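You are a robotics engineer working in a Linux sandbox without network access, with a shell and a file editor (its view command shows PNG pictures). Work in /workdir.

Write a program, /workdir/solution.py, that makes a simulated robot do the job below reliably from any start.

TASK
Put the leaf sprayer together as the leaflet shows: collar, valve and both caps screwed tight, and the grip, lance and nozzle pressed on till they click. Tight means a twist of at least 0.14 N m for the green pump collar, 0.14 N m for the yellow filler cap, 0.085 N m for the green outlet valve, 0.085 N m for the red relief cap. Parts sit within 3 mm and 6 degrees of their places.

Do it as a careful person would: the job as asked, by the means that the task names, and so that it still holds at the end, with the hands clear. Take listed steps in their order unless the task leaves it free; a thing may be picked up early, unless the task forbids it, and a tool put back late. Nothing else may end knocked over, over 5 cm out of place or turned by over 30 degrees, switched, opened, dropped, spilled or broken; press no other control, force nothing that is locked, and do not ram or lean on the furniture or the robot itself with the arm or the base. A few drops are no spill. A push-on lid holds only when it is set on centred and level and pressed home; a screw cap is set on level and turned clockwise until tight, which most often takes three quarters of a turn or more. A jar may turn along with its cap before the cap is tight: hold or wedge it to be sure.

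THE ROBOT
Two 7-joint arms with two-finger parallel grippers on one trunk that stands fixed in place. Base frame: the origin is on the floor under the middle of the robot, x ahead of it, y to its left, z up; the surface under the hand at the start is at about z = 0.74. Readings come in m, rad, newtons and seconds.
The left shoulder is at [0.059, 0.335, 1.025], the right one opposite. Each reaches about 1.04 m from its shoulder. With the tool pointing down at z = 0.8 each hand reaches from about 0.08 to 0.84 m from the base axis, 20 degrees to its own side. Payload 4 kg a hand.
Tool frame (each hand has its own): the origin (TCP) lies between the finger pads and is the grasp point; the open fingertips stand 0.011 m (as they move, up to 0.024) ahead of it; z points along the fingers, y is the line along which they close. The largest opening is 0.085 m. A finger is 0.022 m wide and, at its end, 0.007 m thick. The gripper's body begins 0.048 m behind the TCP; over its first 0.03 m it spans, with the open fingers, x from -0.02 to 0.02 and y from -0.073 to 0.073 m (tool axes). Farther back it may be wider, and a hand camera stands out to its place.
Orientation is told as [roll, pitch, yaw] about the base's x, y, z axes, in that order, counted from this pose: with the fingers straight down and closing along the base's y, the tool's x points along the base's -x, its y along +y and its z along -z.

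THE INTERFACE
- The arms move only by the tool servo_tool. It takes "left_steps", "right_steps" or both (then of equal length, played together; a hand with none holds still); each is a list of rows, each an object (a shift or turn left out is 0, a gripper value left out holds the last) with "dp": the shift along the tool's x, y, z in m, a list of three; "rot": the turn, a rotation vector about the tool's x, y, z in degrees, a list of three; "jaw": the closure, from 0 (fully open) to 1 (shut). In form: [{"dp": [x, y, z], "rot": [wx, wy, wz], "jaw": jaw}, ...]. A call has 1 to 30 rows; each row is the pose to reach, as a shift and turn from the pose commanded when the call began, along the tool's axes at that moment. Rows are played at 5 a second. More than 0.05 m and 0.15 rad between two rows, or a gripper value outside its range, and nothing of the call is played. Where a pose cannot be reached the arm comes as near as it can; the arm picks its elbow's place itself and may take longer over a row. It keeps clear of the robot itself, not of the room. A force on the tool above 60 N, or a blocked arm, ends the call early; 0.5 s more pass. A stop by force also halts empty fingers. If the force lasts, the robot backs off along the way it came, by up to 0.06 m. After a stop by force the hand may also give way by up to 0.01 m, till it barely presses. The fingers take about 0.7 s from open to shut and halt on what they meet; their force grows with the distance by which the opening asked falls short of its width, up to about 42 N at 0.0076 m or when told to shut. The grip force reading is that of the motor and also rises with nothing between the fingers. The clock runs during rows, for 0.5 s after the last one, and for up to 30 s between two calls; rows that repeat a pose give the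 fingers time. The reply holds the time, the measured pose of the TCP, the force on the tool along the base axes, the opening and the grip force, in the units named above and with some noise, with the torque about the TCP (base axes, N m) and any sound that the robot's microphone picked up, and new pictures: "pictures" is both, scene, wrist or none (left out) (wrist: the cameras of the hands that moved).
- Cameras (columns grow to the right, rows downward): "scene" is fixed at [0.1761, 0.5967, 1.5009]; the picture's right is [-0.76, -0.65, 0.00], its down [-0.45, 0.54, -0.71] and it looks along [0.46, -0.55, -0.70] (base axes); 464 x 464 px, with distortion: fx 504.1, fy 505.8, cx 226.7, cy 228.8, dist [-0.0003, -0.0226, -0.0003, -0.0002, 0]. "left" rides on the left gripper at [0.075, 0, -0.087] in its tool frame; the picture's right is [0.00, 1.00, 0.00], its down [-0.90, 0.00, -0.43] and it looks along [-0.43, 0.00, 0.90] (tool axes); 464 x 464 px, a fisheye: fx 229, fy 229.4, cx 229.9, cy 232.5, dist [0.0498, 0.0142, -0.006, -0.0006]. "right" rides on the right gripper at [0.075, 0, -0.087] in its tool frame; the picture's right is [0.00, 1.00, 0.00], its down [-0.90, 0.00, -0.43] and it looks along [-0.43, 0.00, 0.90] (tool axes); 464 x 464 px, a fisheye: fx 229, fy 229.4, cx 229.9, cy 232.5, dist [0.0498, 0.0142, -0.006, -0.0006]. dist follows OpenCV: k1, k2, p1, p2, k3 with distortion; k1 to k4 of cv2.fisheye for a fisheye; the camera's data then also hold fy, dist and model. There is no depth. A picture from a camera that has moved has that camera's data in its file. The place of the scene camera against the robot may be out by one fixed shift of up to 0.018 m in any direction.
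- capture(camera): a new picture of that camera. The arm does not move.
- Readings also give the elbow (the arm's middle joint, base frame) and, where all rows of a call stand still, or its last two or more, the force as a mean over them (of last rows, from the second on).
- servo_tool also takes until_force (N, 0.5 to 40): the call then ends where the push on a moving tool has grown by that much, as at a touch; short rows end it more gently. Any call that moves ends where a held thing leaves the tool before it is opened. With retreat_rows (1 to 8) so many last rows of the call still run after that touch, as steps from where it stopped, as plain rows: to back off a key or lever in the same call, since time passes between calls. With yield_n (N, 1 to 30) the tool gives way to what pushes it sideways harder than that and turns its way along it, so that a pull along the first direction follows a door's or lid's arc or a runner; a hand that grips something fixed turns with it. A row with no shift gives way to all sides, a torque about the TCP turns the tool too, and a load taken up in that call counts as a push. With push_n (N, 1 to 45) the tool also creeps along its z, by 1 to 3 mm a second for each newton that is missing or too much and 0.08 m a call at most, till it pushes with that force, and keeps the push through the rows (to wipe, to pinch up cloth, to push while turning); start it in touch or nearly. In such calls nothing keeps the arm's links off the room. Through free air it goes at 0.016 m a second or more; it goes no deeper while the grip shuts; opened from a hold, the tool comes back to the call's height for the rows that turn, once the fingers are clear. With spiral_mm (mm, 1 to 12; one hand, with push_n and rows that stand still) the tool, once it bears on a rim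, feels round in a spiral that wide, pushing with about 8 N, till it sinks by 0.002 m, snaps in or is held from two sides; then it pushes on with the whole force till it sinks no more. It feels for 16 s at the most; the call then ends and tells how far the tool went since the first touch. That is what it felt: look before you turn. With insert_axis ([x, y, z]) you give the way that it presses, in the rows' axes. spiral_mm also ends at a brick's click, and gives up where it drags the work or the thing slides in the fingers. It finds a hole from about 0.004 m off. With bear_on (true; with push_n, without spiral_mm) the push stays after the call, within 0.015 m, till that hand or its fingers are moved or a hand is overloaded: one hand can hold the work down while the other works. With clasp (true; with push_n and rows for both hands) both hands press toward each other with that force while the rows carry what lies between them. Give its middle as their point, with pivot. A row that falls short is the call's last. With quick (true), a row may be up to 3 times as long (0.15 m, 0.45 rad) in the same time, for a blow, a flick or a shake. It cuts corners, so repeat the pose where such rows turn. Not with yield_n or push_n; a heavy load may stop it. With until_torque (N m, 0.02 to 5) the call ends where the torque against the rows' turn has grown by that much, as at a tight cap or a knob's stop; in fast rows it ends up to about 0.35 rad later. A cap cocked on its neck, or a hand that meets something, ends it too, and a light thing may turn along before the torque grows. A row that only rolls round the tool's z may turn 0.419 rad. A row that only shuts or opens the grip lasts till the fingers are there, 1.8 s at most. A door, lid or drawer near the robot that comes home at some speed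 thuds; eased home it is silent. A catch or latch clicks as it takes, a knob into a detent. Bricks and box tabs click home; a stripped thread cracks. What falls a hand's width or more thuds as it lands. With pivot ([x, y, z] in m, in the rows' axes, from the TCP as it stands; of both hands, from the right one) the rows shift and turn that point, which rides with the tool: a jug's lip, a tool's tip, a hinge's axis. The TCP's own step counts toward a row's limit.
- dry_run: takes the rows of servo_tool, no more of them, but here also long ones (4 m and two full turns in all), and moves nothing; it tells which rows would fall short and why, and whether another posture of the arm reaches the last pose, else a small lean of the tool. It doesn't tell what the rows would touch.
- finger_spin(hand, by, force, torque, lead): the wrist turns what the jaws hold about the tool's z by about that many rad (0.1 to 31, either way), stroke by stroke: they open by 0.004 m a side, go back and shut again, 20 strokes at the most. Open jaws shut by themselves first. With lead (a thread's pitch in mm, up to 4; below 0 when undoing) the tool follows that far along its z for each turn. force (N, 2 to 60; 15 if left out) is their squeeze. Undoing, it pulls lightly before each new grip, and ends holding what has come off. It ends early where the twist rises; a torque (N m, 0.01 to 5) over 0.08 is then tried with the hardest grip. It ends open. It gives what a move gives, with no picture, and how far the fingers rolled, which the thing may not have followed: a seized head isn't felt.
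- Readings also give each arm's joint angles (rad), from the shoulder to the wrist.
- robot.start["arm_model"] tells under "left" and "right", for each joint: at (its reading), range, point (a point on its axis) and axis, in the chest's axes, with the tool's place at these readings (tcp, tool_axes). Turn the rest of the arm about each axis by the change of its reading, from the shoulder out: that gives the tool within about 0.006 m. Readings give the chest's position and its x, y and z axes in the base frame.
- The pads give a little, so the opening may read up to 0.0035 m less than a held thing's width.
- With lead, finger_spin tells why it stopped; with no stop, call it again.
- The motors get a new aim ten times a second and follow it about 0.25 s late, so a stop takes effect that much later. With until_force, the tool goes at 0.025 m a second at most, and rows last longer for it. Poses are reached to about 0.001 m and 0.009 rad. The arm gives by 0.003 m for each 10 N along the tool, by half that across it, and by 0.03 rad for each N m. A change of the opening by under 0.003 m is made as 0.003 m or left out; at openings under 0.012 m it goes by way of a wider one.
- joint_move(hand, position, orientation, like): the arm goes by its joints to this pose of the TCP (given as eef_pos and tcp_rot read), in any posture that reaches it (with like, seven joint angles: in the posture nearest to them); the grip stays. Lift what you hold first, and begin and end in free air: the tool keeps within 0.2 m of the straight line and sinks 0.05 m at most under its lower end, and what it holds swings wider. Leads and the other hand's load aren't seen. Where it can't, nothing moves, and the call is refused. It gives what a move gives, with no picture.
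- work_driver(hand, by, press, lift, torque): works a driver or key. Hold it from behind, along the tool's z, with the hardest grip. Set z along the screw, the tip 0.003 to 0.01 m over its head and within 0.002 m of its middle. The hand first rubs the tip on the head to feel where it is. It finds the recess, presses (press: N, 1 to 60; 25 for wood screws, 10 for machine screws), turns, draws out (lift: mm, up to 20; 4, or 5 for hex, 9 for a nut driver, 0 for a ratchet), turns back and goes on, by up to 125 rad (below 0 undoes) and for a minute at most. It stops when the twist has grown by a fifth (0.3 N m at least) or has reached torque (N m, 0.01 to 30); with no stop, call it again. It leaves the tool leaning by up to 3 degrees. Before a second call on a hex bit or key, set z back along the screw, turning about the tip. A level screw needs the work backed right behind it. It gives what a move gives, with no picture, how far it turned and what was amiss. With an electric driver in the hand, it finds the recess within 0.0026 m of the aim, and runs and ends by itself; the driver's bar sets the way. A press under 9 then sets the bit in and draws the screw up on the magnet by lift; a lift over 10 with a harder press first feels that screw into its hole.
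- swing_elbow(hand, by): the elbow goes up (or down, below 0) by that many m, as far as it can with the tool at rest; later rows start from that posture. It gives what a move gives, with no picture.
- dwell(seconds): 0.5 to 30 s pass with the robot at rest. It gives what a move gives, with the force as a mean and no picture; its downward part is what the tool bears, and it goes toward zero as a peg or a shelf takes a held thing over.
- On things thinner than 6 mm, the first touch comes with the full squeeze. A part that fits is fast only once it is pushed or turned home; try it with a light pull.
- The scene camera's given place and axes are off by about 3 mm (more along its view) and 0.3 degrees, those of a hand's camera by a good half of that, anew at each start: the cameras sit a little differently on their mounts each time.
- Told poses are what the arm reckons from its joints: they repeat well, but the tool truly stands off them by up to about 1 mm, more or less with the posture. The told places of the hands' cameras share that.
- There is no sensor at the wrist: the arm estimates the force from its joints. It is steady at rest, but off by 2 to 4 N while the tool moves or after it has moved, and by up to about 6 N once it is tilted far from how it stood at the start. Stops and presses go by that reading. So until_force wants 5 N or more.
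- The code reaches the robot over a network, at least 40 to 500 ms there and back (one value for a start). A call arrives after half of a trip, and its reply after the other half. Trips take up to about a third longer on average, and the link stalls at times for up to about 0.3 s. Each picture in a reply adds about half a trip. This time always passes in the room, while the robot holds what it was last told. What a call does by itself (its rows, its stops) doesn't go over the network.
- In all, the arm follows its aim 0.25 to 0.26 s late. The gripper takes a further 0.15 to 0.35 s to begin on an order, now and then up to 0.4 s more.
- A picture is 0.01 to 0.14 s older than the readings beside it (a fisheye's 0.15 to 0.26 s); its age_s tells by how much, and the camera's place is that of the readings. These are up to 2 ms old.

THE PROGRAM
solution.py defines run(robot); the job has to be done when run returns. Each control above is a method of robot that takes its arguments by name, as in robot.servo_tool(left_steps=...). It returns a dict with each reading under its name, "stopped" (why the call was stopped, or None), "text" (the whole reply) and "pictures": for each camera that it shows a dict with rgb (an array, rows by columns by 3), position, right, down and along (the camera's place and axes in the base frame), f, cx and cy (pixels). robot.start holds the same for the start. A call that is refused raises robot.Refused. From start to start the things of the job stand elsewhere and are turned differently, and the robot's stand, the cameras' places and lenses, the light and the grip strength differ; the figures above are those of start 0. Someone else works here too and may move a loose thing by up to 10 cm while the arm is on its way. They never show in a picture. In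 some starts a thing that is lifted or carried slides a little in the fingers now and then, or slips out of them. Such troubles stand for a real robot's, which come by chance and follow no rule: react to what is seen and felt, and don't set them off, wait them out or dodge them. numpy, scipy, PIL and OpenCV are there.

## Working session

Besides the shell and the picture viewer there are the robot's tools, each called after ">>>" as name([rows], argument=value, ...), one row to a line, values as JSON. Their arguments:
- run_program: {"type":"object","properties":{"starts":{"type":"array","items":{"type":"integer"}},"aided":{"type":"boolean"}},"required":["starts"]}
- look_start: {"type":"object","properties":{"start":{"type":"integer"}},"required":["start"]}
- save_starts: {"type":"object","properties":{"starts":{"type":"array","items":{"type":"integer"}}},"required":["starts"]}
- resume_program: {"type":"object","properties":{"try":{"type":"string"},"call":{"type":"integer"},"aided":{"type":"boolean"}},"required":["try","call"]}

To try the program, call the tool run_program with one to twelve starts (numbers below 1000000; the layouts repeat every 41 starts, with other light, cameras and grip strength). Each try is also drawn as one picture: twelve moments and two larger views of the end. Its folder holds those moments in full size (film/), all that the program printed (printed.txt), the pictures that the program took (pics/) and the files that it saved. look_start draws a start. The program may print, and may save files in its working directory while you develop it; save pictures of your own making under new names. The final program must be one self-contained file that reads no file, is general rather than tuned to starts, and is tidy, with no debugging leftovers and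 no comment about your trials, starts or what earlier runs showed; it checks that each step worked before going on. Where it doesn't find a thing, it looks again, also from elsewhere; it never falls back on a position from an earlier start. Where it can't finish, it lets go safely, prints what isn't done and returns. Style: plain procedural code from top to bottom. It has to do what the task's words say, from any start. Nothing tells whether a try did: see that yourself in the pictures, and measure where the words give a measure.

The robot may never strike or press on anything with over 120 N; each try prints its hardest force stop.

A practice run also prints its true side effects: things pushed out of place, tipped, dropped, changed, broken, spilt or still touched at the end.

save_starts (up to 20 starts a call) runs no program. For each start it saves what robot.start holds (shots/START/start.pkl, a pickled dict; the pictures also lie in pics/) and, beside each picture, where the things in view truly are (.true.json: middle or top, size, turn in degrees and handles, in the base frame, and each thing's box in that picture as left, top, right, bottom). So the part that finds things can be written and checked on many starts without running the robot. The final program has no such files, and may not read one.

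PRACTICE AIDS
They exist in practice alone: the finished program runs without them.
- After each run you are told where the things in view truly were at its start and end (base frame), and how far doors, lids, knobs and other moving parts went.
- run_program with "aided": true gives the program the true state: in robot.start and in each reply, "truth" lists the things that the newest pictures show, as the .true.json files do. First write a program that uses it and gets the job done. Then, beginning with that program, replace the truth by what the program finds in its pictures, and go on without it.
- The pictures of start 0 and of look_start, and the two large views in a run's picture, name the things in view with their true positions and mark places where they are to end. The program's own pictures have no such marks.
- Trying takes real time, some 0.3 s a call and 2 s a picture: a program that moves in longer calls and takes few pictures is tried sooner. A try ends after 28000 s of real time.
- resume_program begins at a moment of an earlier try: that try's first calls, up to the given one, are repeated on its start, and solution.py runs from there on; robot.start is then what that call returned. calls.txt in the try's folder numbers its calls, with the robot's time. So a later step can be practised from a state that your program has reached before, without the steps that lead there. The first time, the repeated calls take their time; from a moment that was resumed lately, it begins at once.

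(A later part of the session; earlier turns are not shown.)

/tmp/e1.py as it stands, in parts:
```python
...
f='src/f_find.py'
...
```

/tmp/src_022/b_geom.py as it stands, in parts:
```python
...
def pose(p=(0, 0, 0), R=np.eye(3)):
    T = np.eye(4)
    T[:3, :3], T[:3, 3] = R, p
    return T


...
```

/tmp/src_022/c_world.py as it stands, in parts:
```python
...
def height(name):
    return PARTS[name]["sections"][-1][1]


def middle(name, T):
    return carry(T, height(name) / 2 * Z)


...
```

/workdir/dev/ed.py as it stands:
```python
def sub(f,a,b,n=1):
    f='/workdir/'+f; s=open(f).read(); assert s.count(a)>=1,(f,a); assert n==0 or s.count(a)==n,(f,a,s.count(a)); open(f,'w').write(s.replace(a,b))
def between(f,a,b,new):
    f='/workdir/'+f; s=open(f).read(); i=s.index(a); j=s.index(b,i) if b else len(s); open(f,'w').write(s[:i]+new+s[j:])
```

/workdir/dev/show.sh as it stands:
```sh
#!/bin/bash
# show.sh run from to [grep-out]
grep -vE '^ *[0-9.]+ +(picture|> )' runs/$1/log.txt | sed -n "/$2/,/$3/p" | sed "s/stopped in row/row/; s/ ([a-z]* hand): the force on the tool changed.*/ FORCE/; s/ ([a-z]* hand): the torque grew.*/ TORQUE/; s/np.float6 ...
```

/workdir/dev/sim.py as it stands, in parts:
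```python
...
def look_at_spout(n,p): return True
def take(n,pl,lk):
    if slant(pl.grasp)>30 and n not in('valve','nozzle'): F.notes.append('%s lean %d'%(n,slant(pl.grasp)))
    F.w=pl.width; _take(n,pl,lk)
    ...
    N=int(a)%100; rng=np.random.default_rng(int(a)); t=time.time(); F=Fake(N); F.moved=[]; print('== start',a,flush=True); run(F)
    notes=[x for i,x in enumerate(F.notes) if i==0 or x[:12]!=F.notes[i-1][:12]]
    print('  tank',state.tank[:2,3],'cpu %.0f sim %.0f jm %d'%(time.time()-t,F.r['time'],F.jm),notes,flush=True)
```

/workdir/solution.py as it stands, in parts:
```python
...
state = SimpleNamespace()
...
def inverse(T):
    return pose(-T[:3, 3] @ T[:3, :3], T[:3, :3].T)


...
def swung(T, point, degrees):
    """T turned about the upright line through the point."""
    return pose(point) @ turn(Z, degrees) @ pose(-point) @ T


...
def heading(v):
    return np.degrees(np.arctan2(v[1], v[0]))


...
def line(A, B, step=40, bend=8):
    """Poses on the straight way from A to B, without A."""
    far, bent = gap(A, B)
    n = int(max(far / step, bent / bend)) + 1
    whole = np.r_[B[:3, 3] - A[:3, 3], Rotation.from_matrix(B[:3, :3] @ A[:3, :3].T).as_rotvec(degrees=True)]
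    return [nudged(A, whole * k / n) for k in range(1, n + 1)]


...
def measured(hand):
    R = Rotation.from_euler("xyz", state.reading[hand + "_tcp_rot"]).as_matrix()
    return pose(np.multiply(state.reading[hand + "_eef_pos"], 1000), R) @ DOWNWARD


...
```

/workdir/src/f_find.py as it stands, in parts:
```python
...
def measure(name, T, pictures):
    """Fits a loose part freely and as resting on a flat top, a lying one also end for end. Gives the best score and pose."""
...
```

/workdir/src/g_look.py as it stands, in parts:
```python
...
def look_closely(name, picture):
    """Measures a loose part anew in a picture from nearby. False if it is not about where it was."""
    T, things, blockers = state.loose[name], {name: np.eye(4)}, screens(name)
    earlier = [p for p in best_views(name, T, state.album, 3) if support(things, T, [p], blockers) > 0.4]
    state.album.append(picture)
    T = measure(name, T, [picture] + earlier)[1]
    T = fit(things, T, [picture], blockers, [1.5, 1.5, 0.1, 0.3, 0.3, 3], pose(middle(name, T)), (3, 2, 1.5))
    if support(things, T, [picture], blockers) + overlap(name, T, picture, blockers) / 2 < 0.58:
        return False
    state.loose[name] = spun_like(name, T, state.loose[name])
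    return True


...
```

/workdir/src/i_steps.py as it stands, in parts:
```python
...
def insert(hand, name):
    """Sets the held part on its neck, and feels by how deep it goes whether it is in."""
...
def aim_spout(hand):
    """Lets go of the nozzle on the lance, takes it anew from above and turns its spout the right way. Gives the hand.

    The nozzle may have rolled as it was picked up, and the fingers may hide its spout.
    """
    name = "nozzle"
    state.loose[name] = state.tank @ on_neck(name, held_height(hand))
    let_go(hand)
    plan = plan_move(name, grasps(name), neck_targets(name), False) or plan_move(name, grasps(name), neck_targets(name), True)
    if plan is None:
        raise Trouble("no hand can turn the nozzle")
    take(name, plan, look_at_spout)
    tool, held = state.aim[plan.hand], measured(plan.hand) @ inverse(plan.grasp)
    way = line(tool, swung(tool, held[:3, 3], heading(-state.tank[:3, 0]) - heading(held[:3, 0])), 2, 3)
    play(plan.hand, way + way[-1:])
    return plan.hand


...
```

```bash
cd /workdir && python - <<'E'
import sys; sys.path.insert(0,'dev')
from ed import *
sub('src/g_look.py','''    T = measure(name, T, [picture] + earlier)[1]
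''','''    upright = [pose(middle(name, T) - height(name) / 2 * Z)] if T[2, 2] < 0.97 else []
    T = max((measure(name, U, [picture] + earlier) for U in [T] + upright), key=lambda f: f[0])[1]
''')
E
dev/show.sh 022_start35 'MOUNT strainer' 'MOUNT red' | cut -c1-170
```

```text
 354.7 === MOUNT strainer call 171
 354.7 plan_move None
 354.7 plan_move None
 354.7 plan_move right slant 47 lean 120 w 50+16
 362.1 #172 l 24 p [-215. 645.8 251.2] sl 0 yaw -180.0 F [0.3 1.9 1.9] Tz -0.10 w 27.5 
 366.9 #173 r 20 p [212.4 -250.2 62.5] sl 47 yaw 83.7 F [-1.3 -0.1 2. ] Tz -0.03 w 65.5 
 366.9 look_closely True sup 0.61 err [-2.5 1.5 0.8] tilt 83/83
 370.2 #175 r 10 uf7 p [238.4 -268.2 31.3] sl 47 yaw 83.6 F [-0.5 1.1 1.7] Tz -0.09 w 65.5 
 372.2 #176 r 1 p [238.1 -267.9 31.9] sl 47 yaw 83.5 F [-0.5 0.8 2. ] Tz -0.11 w 49.6 
 373.6 #177 r 4 p [237.8 -268. 66.2] sl 47 yaw 83.5 F [-0.7 -1.5 1.5] Tz -0.01 w 49.6 
 380.3 #178 r 30 p [-134.6 39.1 241.2] sl 24 yaw -23.2 F [-0.2 -0.3 0. ] Tz 0.02 w 49.6 
 381.5 #179 r 3 p [-126.2 51.3 173.7] sl 24 yaw -23.2 F [-0.4 -0.6 0.4] Tz 0.02 w 49.6 
 383.1 #180 r 3 p [-139.4 41.9 249.2] sl 23 yaw -23.1 F [0.8 -0.7 0.6] Tz -0.02 w 49.6 
 383.1 TROUBLE in travel the robot refused a move (it found no way there; nothing moved)
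 383.1 TROUBLE in set_down the robot refused a move (it found no way there; nothing moved)
 385.7 #181 r 8 p [-204.7 76.9 40.8] sl 30 yaw -40.3 F [0. -0.1 1.3] Tz 0.13 w 49.6 
 387.9 #182 r 6 p [-204.5 76.5 238.3] sl 29 yaw -40.4 F [2.2 0.6 0.6] Tz -0.08 w 49.6 
 387.9 TROUBLE in travel the robot refused a move (it found no way there; nothing moved)
 390.7 #183 r 9 p [-213. 79.4 34.2] sl 39 yaw -40.6 F [-0.8 -2.1 12.8] Tz 0.04 w 49.1 
 392.9 #184 r 6 p [-213.3 78.7 266.7] sl 39 yaw -40.6 F [-0.5 -0.2 0. ] Tz -0.13 w 49.1 
 393.9 #185 joint r 0 p [-217.3 78.6 271.8] sl 39 yaw -40.1 F [-0.7 0.7 1.6] Tz -0.07 w 49.1 
 395.9 #186 r 7 p [-216.8 78.1 64.3] sl 40 yaw -40.2 F [-0.6 -0.1 1.2] Tz -0.03 w 49.1 
 398.3 #187 r 8 uf7 p [-217.1 78.3 34.2] sl 40 yaw -40.0 F [-0.5 -0.2 4.9] Tz 0.02 w 49.1 
 400.0 #188 r 1 p [-216.8 78.3 34.2] sl 39 yaw -40.1 F [0.3 -0.1 1.2] Tz -0.01 w 57.1 
 401.4 #189 r 4 p [-218.2 107.2 66.2] sl 39 yaw -40.1 F [-0.3 -1.3 1.2] Tz -0.15 w 57.1 
 404.4 #190 r 19 p [-218.1 107.6 240.1] sl 39 yaw -40.2 F [-0.3 -1.2 2. ] Tz 0.02 w 57.1 
 405.5 #191 r 2 p [-218.8 106.7 247.8] sl 39 yaw -39.9 F [-0.4 -0.7 0.6] Tz -0.06 w 57.1 
 408.7 #192 joint r 0 p [-17.4 5.5 301. ] sl 0 yaw -109.8 F [0.5 0.5 1.7] Tz -0.16 w 57.1 
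 410.0 #193 r 3 p [-17.3 4.5 224.8] sl 0 yaw -109.8 F [-0.7 0.1 1.2] Tz 0.13 w 57.1 
 410.0 track_tank True sup 0.82 at [654.8 -95.6 748.9] -3.3 err [-1.5 0.9 0.3] -0.3
 410.0 === MOUNT strainer call 194
 412.7 #195 r 8 p [-217.4 89.5 181.5] sl 0 yaw -110.3 F [-0.4 -0.7 0.1] Tz 0.04 w 57.1 
 412.7 track_tank True sup 0.63 at [654.8 -96.3 748.6] -3.1 err [-1.6 0.3 -0. ] -0.1
 412.7 search_parts missing []
 417.2 #197 r 14 p [-213.4 84.8 121. ] sl 12 yaw 169.3 F [-0.8 -0.4 0.7] Tz 0.12 w 57.1 
 417.2 track_tank True sup 0.50 at [654.4 -96. 748.6] -2.9 err [-2. 0.6 0. ] 0.1
 417.2 search_parts missing [] cpu 2.7
 417.2 plan_move right slant 40 lean 45 w 50+16 cpu 2.0
 426.2 #199 r 15 p [-225.3 27.4 59.8] sl 40 yaw 138.3 F [0.8 0.5 0.1] Tz 0.07 w 65.9 
 426.2 look_closely True sup 0.71 err [-1.8 1.6 0.9] tilt 83/83
 429.9 #201 r 12 uf7 p [-215.2 56.7 25.7] sl 40 yaw 138.3 F [-0.7 0.5 -0.6] Tz -0.14 w 65.9 
 431.7 #202 r 1 p [-216.2 56.7 25.4] sl 40 yaw 137.9 F [-1. -0.1 -0.1] Tz -0.17 w 50.0 
 433.2 #203 r 4 p [-215.6 56.3 60.9] sl 40 yaw 137.9 F [-0.8 -0.1 -0.7] Tz -0.14 w 50.0 
 440.1 #204 r 25 p [-46.7 -4.3 217.4] sl 46 yaw -63.6 F [0.2 0.7 -1.2] Tz -0.15 w 50.0 
 442.7 #205 r 10 p [-2.8 -66.4 192.8] sl 45 yaw -17.7 F [-0.8 0.3 -0.3] Tz -0.22 w 50.0 
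 442.7 look_in_hand sup 0.37 moved [0. -0.2 0.1] [0. 0. 0.] err [-0.8 0.8 0.5] tilt 0/1 | before err [-0.6 0.6 0.5] tilt 0/1
 442.7 track_tank True sup 0.76 at [654.5 -94. 748.9] -3.3 err [-1.8 2.5 0.3] -0.3
 445.9 #207 r 18 uf7 p [-0.6 -68.1 172.9] sl 45 yaw -17.8 F [0.1 -1.1 -0.8] Tz -0.08 w 50.0 STOP row 10 FORCE
 445.9 lower z 108.9
 447.3 #208 r 4 p [-0.6 -68.6 169.6] sl 45 yaw -17.8 F [0. -0.2 0.1] Tz -0.01 w 50.0 
 447.3 feel_for_hole [-0.5 -0.7 -0. ]
 450.1 #209 r 9 uf7 p [-1.2 -67.8 134.6] sl 45 yaw -17.7 F [-0.3 -0.8 0.9] Tz 0.02 w 50.0 STOP row 9 FORCE
 450.1 lower z 70.6
 451.4 #210 r 1 p [-1.8 -67.2 134.8] sl 45 yaw -17.7 F [-0.1 -0.6 0.8] Tz 0.06 w 57.5 
 452.8 #211 r 4 p [-10. -98.4 167. ] sl 45 yaw -17.8 F [0.5 0.7 0.8] Tz 0.02 w 57.5 
 452.8 track_tank True sup 0.70 at [654.4 -93.6 749. ] -3.3 err [-1. 2.9 0.4] -0.3
 452.8 look_at_seat True [0.1 0.1 -2.9] tilt 0.7 sup 0.52 TRUE seat [-0.2 0.4 70.4] tilt 0 relyaw -146
 452.8 === MOUNT red cap call 212
```

```bash
cd /workdir && grep -E "#(17[7-9]|18[0-7]) " runs/022_start35/log.txt | cut -c1-170; grep -B12 -A3 "stopped on its way" runs/022_start35/log.txt | cut -c1-260 | tail -22; grep -B8 -A2 "stopped on its way" runs/022_start21/log.txt | cut -c1-260 | head -14; grep -h -A0 "" runs/022_start35/stops.txt | grep -v "force on the tool changed" | grep "^#" | cut -c1-400
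```

```text
 373.6  #177 servo r 4  p [ 237.8 -268.    66.2] sl 47 yaw 83.5 F [-0.7 -1.5  1.5] Tz -0.01 w 49.6 q [ 1.2 -0.1  0.7  2.3]  
 380.3  #178 servo r 30  p [-134.6   39.1  241.2] sl 24 yaw -23.2 F [-0.2 -0.3  0. ] Tz 0.02 w 49.6 q [ 1.  -0.1  2.   0.6]  
 381.5  #179 servo r 3  p [-126.2   51.3  173.7] sl 24 yaw -23.2 F [-0.4 -0.6  0.4] Tz 0.02 w 49.6 q [ 1.1 -0.1  1.9  0.6]  
 383.1  #180 servo r 3  p [-139.4   41.9  249.2] sl 23 yaw -23.1 F [ 0.8 -0.7  0.6] Tz -0.02 w 49.6 q [ 1.  -0.1  2.   0.6]  
 385.7   #181 servo r 8  p [-204.7   76.9   40.8] sl 30 yaw -40.3 F [ 0.  -0.1  1.3] Tz 0.13 w 49.6 q [ 1.1 -0.   1.6  0.2]  
 387.9   #182 servo r 6  p [-204.5   76.5  238.3] sl 29 yaw -40.4 F [2.2 0.6 0.6] Tz -0.08 w 49.6 q [ 1.  -0.   2.1  0.2]  
 390.7   #183 servo r 9  p [-213.    79.4   34.2] sl 39 yaw -40.6 F [-0.8 -2.1 12.8] Tz 0.04 w 49.1 q [ 1.2  0.1  1.6 -0.2]  
 392.9   #184 servo r 6  p [-213.3   78.7  266.7] sl 39 yaw -40.6 F [-0.5 -0.2  0. ] Tz -0.13 w 49.1 q [ 0.9  0.1  2.  -0. ]  
 393.9   #185 joint r 0  p [-217.3   78.6  271.8] sl 39 yaw -40.1 F [-0.7  0.7  1.6] Tz -0.07 w 49.1 q [ 0.9  0.2  2.  -0. ]  
 395.9   #186 servo r 7  p [-216.8   78.1   64.3] sl 40 yaw -40.2 F [-0.6 -0.1  1.2] Tz -0.03 w 49.1 q [ 1.1  0.1  1.6 -0.2]  
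 398.3   #187 servo r 8 {'until_force': 7} p [-217.1   78.3   34.2] sl 40 yaw -40.0 F [-0.5 -0.2  4.9] Tz 0.02 w 49.1 q [ 1.2  0.1  1.6 -0.2]  
 867.4 plan_move left slant 24 lean 24 w 16+16 cpu 0.1
 867.4 > take lance
 867.4  > park right
 871.9   #450 servo r 16  p [   6.  -497.5  251.8] sl 0 yaw -0.1 F [-0.4 -0.5 -0.4] Tz -0.11 w 29.6 q [ 0.4 -0.1  1.3  2. ]  
 875.4  #451 servo l 14  p [-66.7 357.5 139.1] sl 24 yaw -154.5 F [-1.1  0.8 -0.3] Tz -0.03 w 32.3 q [ 0.9 -0.2  1.   1.3]  
 875.4  picture 130
 875.4  look_closely True sup 0.80 err [0.4 0.5 0.1] tilt 0/0 cpu 0.1
 878.6  #453 servo l 11 {'until_force': 7} p [-52.9 344.6  97.7] sl 24 yaw -154.5 F [ 1.1  2.  -0.8] Tz -0.31 w 32.3 q [ 0.9 -0.2  0.9  1.3]  
 879.9  #454 servo l 1  p [-53.1 345.3  98.3] sl 24 yaw -154.5 F [ 0.8  2.1 -1.3] Tz -0.30 w 14.7 q [ 0.9 -0.2  0.9  1.3]  
 881.3  #455 servo l 4  p [-53.1 344.8 134. ] sl 24 yaw -154.5 F [-0.5  0.7 -2.4] Tz -0.20 w 8.4 q [ 0.9 -0.2  1.   1.3]  
 881.3 > insert left lance
 882.4  #456 servo l 18  p [-53.2 344.8 137.4] sl 24 yaw -154.5 F [-1.2  0.7 -2.7] Tz -0.20 w 0.0 q [ 0.9 -0.2  1.   1.3]  STOP stopped in row 1 (left hand): the held thing left the tool; the commanded pose is now the measured one
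 882.4  TROUBLE in travel the left hand was stopped on its way
 882.4  TROUBLE in insert the left hand was stopped on its way
 882.4 > recover lance
 882.4  > put_away left
 884.0   #457 servo l 1  p [-53.2 344.8 137.4] sl 24 yaw -154.5 F [-1.6  1.1 -2.7] Tz -0.17 w 8.0 q [ 0.9 -0.2  1.   1.3]  
1009.1  #474 servo r 10  p [ 147.1 -346.5   74.4] sl 17 yaw 37.6 F [ 1.4 -0.9  1.9] Tz -0.10 w 39.7 q [0.8 0.1 0.7 2.1]  
1009.1  picture 143
1009.1  look_closely True sup 0.77 err [ 0.9 -1.4 -1.9] tilt 72/74 yaw -158/-124 cpu 0.8
1013.3  #476 servo r 11 {'until_force': 7} p [ 160.4 -354.9   30.3] sl 16 yaw 37.7 F [1.2 0.7 2.3] Tz -0.13 w 39.7 q [0.9 0.1 0.7 2.1]  
1014.7  #477 servo r 1  p [ 160.3 -354.9   30.8] sl 16 yaw 37.7 F [1.2 0.7 2.5] Tz -0.18 w 24.0 q [0.9 0.1 0.7 2.1]  
1016.4  #478 servo r 4  p [ 160.7 -354.4   66.5] sl 16 yaw 37.7 F [-0.4 -1.   1.8] Tz -0.11 w 24.0 q [0.8 0.1 0.7 2.2]  
1016.4 > set_down right
1023.6  #479 servo r 30  p [-230.1   96.1   68.5] sl 56 yaw 12.5 F [ 0.4 -0.4 -1.5] Tz -0.03 w 0.0 q [ 1.1 -0.6  0.6  2.3] HEARD thud STOP stopped in row 30 (right hand): the held thing left the tool; the commanded pose is now the measured one
1023.6  TROUBLE in travel the right hand was stopped on its way
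1023.6  TROUBLE in set_down the right hand was stopped on its way
1023.6 > recover nozzle
1023.6  > put_away right
#38 time: 93.5
#49 time: 114.7
#71 time: 153.1
#89 time: 198.8
#155 time: 324.8
#168 time: 352.1
#207 time: 445.9
#209 time: 450.1
#220 time: 472.1
#316 time: 619.3
#381 time: 739.8
#392 time: 766.7
#456 time: 882.4
#472 time: 918.8
#524 time: 1039.6
#526 time: 1042.6
```

```bash
cd /workdir && dev/show.sh 022_start31 'MOUNT nozzle' 'FINAL' | cut -c1-170 | head -60; dev/show.sh 022_start21 'MOUNT filter' 'MOUNT nozzle' | grep -vE "^ *[0-9.]+ #" | cut -c1-170
```

```text
 905.8 === MOUNT nozzle call 459
 905.8 plan_move None cpu 12.2
 905.8 plan_move right slant 34 lean 56 w 24+16
 925.0 #460 l 22 p [-319.2 600.7 251.3] sl 0 yaw -90.0 F [1. -1.5 -0.9] Tz -0.01 w 24.1 
 928.1 #461 r 12 p [95.8 -209.5 65.3] sl 35 yaw 38.7 F [1.6 -1.3 -1.2] Tz 0.06 w 40.4 
 928.1 look_closely True sup 0.76 err [-0.2 -0.7 -0.3] tilt 90/90 yaw 38/38
 932.1 #463 r 11 uf7 p [76.4 -194.5 29.4] sl 34 yaw 38.3 F [0.3 1. -0.1] Tz 0.00 w 40.4 
 933.6 #464 r 1 p [76.7 -195. 29.8] sl 34 yaw 38.2 F [-0.2 1.6 -0. ] Tz -0.04 w 23.1 
 935.1 #465 r 4 p [76.6 -193.7 64. ] sl 34 yaw 38.3 F [0.9 1.1 -1.2] Tz 0.07 w 23.1 
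 938.4 #466 r 29 p [42.7 -196.9 291.3] sl 34 yaw 38.2 F [2.3 0.3 0.5] Tz 0.00 w 23.1 
 939.5 #467 r 11 p [38.6 -202.5 288.7] sl 34 yaw 29.2 F [-0.4 1.6 -1.2] Tz -0.07 w 23.1 
 941.1 #468 r 1 p [37.4 -202. 292.6] sl 33 yaw 29.2 F [0.1 1.1 -1.2] Tz 0.10 w 23.1 
 941.1 TROUBLE in travel the robot refused a move (it found no way there; nothing moved)
 941.1 TROUBLE in insert the robot refused a move (it found no way there; nothing moved)
 947.3 #469 r 23 p [-176.4 6.7 165.4] sl 28 yaw -119.5 F [2.4 1.1 3.1] Tz -0.31 w 23.1 
 950.1 #470 r 10 p [-232.7 38.9 31.2] sl 34 yaw -139.9 F [1.4 2. 1.3] Tz -0.14 w 23.1 
 952.5 #471 r 6 p [-233.6 38.8 261. ] sl 34 yaw -139.9 F [1.7 2.5 0.7] Tz -0.08 w 23.1 
 954.5 #472 joint r 0 p [-234.2 40. 260.3] sl 34 yaw -140.0 F [1.9 3. 0.9] Tz -0.30 w 23.1 
 956.8 #473 r 7 p [-234.9 39.1 53.6] sl 34 yaw -140.1 F [1. 1.2 1.4] Tz -0.07 w 23.1 
 959.1 #474 r 8 uf7 p [-233.9 39.6 21.3] sl 34 yaw -140.1 F [0.8 1.4 5. ] Tz -0.04 w 23.1 
 960.4 #475 r 1 p [-234.5 39.5 20.1] sl 34 yaw -140.1 F [0.9 2.3 2.7] Tz -0.10 w 31.2 
 961.9 #476 r 4 p [-255.8 53.8 58.1] sl 34 yaw -140.1 F [0.4 2.2 1.3] Tz -0.27 w 31.2 
 966.0 #477 r 14 p [-13.1 12.3 224.8] sl 0 yaw -149.9 F [0.3 0.9 -0.6] Tz -0.06 w 31.2 
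 966.0 track_tank True sup 0.78 at [615.5 -106.6 748. ] -16.9 err [1. -1. -0.6] 0.1
 966.0 track_tank True sup 0.78 at [615.5 -106.6 748. ] -16.9 err [1. -1. -0.6] 0.1
 966.0 look_at_seat True [1. 0. -0.] tilt 0.6 sup 0.85 TRUE seat [-0.9 -0.1 224.9] tilt 0 relyaw -107
 966.0 === MOUNT nozzle call 478
 969.4 #479 r 9 p [-249.5 51.6 182.1] sl 0 yaw -149.8 F [-0.5 0.3 0. ] Tz 0.07 w 31.2 
 969.4 track_tank True sup 0.83 at [614.1 -107. 748.6] -17.1 err [-0.4 -1.4 0. ] -0.1
 969.4 search_parts missing [] cpu 1.1
 975.9 #481 r 20 p [-226.3 22.8 140.9] sl 0 yaw 4.7 F [0.3 1.1 1. ] Tz 0.01 w 31.2 
 977.2 #482 r 3 p [-226.2 21.8 121.2] sl 0 yaw 10.0 F [0.7 1.2 -0.1] Tz -0.14 w 31.2 
 977.2 track_tank True sup 0.68 at [613.7 -107.4 748.5] -16.5 err [-0.7 -1.7 -0.1] 0.5
 977.2 search_parts missing [] cpu 4.8
 977.2 plan_move None cpu 19.2
 977.2 plan_move right slant 45 lean 45 w 24+16
1006.3 #484 r 16 p [-259.4 58.8 49. ] sl 45 yaw 38.5 F [2.7 2.5 2.3] Tz -0.33 w 40.4 
1006.3 look_closely True sup 0.63 err [0.7 -1.7 0.3] tilt 90/90 yaw -142/-141
1006.3 TROUBLE in take the nozzle lies otherwise than it seemed
1013.2 #486 r 24 p [-14.2 -10.9 224.8] sl 0 yaw -70.0 F [-0.3 1.1 0.4] Tz -0.22 w 40.4 
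1013.2 track_tank True sup 0.74 at [614.2 -106.6 747.1] -17.0 err [-0.3 -1. -1.5] 0.0
1013.2 track_tank True sup 0.74 at [614.2 -106.6 747.1] -17.0 err [-0.3 -1. -1.5] 0.0
1013.2 look_at_seat True [0. -0. 0.2] tilt 0.2 sup 0.87 TRUE seat [-0.9 -0.1 224.9] tilt 0 relyaw -107
1013.2 === MOUNT nozzle call 487
1013.2 plan_move None cpu 20.8
1013.2 plan_move right slant 45 lean 45 w 24+16
1040.9 #488 r 23 p [-259.5 55.1 51.1] sl 45 yaw 38.1 F [1.9 2.5 3.7] Tz -0.27 w 40.4 
1040.9 look_closely True sup 0.67 err [0.2 -1.2 0.2] tilt 90/90 yaw -142/-141
1044.8 #490 r 10 uf7 p [-233.9 36.8 19.2] sl 45 yaw 38.0 F [2.7 2. 3.6] Tz -0.27 w 40.4 
1046.3 #491 r 1 p [-234.1 36.8 19.4] sl 45 yaw 38.1 F [2.6 1.4 1.3] Tz -0.22 w 23.1 
1047.8 #492 r 4 p [-234.3 37.5 54.5] sl 45 yaw 38.2 F [2.7 2.9 0.6] Tz -0.48 w 23.1 
1054.4 #493 r 25 p [39. -13.9 275.8] sl 45 yaw -2.6 F [2.1 2. -1.1] Tz 0.15 w 23.1 
1056.6 #494 swing r 0 p [39.3 -14. 276.1] sl 45 yaw -2.6 F [0.3 -1. -0.4] Tz -0.11 w 23.1 
1056.6 look_in_hand sup 0.73 moved [0. 0.5 -0. ] [-0.6 0. 0.7] err [1.2 -0.2 -1.8] tilt 0/1 yaw 162/-107 | before err [0.5 -0.3 -1.9] tilt 0/1 yaw 163/-107
1056.6 track_tank True sup 0.81 at [614. -106.1 748.3] -17.1 err [-0.4 -0.5 -0.3] -0.1
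1061.3 #496 r 16 uf7 p [39.9 -13.8 245.3] sl 45 yaw -2.1 F [1.1 1.7 -2.1] Tz 0.13 w 23.1 STOP row 16 FORCE
1061.3 lower z 229.3
1063.2 #497 r 6 p [39.7 -13.8 243.8] sl 45 yaw -2.2 F [0.8 0.2 11.1] Tz -0.10 w 23.1 
1065.0 #498 r 5 p [39.4 -13.9 239.1] sl 45 yaw -2.3 F [1.5 -1.4 17.6] Tz 0.05 w 23.1 HEARD snap 
1066.5 #499 r 4 p [39.6 -14. 239.3] sl 45 yaw -2.3 F [0.8 -0.2 -3.3] Tz 0.17 w 23.1 
 913.8 === MOUNT filter call 444
 913.8 plan_move left slant 16 lean 16 w 16+16
 918.3 look_closely False sup 0.05 err [48.1 57.1 2.5] tilt 0/74
 918.3 TROUBLE in take the filter is not where it was
 922.0 track_tank True sup 0.75 at [642.7 -63.8 747.9] -21.3 err [-0.4 -0.6 -0.7] -0.3
 922.0 === MOUNT filter call 448
 925.1 track_tank True sup 0.89 at [642.8 -64.1 748.2] -20.8 err [-0.3 -0.9 -0.4] 0.2
 925.1 search_parts missing []
 930.4 track_tank False sup 0.00 at [642.8 -64.1 748.2] -20.8 err [-0.3 -0.9 -0.4] 0.2
 930.4 search_parts missing [] cpu 1.2
 930.4 plan_move None
 930.4 plan_move None
 930.4 plan_move left slant 45 lean 135 w 16+16 cpu 3.9
 942.5 look_closely False sup 0.26 err [-2.5 -4.7 2.5] tilt 180/74
 942.5 TROUBLE in take the filter is not where it was
 951.4 track_tank True sup 0.75 at [642.7 -63.6 748.2] -21.3 err [-0.4 -0.4 -0.4] -0.3
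 951.4 === MOUNT filter call 457
 954.7 track_tank True sup 0.85 at [642.9 -64.8 748.4] -20.9
 954.7 search_parts missing []
 960.6 track_tank False sup 0.00 at [642.9 -64.8 748.4] -20.9
 960.6 search_parts missing [] cpu 1.5
 960.6 plan_move left slant 15 lean 68 w 16+16 cpu 3.7
 968.3 look_closely True sup 0.71 err [-0.8 0.3 0. ] tilt 72/74
 981.7 look_in_hand sup 0.64 moved [0.5 -0. 0.2] [0. 0. -0.] err [-0.5 1.1 -0.6] tilt 0/8 | before err [-0.5 1.1 -0.1] tilt 0/8
 981.7 track_tank True sup 0.75 at [643. -64.2 747.3] -21.3 err [-0.1 -1. -1.3] -0.3
 986.6 lower z 226.3
 989.7 track_tank True sup 0.72 at [643.2 -64. 747.6] -21.4 err [0.1 0.1 -1. ] -0.4
 989.7 look_at_seat True [0. 0. -0.2] tilt 0.1 sup 0.73 TRUE seat [0.6 -0.8 224.9] tilt 0 relyaw -150
 989.7 === MOUNT nozzle call 472
```

```bash
cd /workdir && sed -i "s/^def take(n,pl,lk):/def take(n,pl,lk):\n    if n=='nozzle': F.notes.append('nozzle %s lean %d'%(pl.hand,slant(pl.grasp)))/" dev/sim.py && sed -i "s/notes=\[x for i,x in enumerate(F.notes) if i==0 or x\[:12\]!=F.notes\[i-1\]\[:12\]\]/notes=[x for i,x in enumerate(F.notes) if i==0 or x[:12]!=F.notes[i-1][:12] or 'lean' in x]/" dev/sim.py && (python dev/sim.py 38 35 30 > /tmp/s1.txt 2>&1 & python dev/sim.py 37 40 4 > /tmp/s2.txt 2>&1; wait; cat /tmp/s1.txt /tmp/s2.txt)
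```

```text
== start 38
The sprayer is put together.
  tank [660.    0.5] cpu 33 sim 665 jm 0 ['None LIMIT [0.08 0.22 0.   1.54 0.   1.38 3.06] 534', 'c:(0, 310)', 'r:(0, 100)', 'y:(0, 310)', 'v:(16, 120)', 'nozzle right lean 80', 'nozzle right lean 15']
== start 35
The sprayer is put together.
  tank [660.  -99.5] cpu 32 sim 672 jm 0 ['seal HIT -2.8', 'c:(0, 310)', 'strainer lean 80', 'r:(0, 100)', 'y:(0, 310)', 'v:(4, 160)', 'nozzle right lean 90', 'nozzle right lean 7']
== start 30
The sprayer is put together.
  tank [610.   50.5] cpu 31 sim 645 jm 0 ['None LIMIT [ 0.06  0.22  0.    1.45 -0.    1.47  3.08] 554', 'c:(0, 320)', 'r:(0, 100)', 'y:(0, 320)', 'v:(0, 310)', 'nozzle left lean 90', 'nozzle left lean 4']
== start 37
The sprayer is put together.
  tank [660.  -99.5] cpu 37 sim 681 jm 0 ['c:(0, 310)', 'r:(0, 100)', 'y:(0, 310)', 'v:(4, 160)', 'nozzle right lean 56', 'nozzle right lean 7']
== start 40
The sprayer is put together.
  tank [660.    0.5] cpu 28 sim 660 jm 0 ['None LIMIT [ 0.08  0.22  0.    1.42 -0.    1.5   3.06] 562', 'c:(0, 310)', 'r:(0, 100)', 'y:(0, 310)', 'v:(16, 120)', 'nozzle right lean 15', 'nozzle right lean 15']
== start 4
The sprayer is put together.
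  tank [610.  -49.5] cpu 29 sim 644 jm 0 ['c:(0, 320)', 'r:(0, 100)', 'y:(0, 320)', 'v:(0, 310)', 'nozzle right lean 80', 'nozzle right lean 4']
```

```bash
cd /workdir && python - <<'E'
import sys; sys.path.insert(0,'dev')
from ed import *
sub('src/i_steps.py','''    tool, held = state.aim[plan.hand], measured(plan.hand) @ inverse(plan.grasp)
    way = line(tool, swung(tool, held[:3, 3], heading(-state.tank[:3, 0]) - heading(held[:3, 0])), 2, 3)
''','''    tool, found = state.aim[plan.hand], state.aim[plan.hand] @ inverse(plan.grasp)
    way = line(tool, swung(tool, found[:3, 3], heading(-state.tank[:3, 0]) - heading(found[:3, 0])), 2, 3)
''')
E
cat src/[a-z]_*.py dev/log.py > solution.py && rm -rf /tmp/src_023 && cp -r src /tmp/src_023
```

```text
(no output)
```

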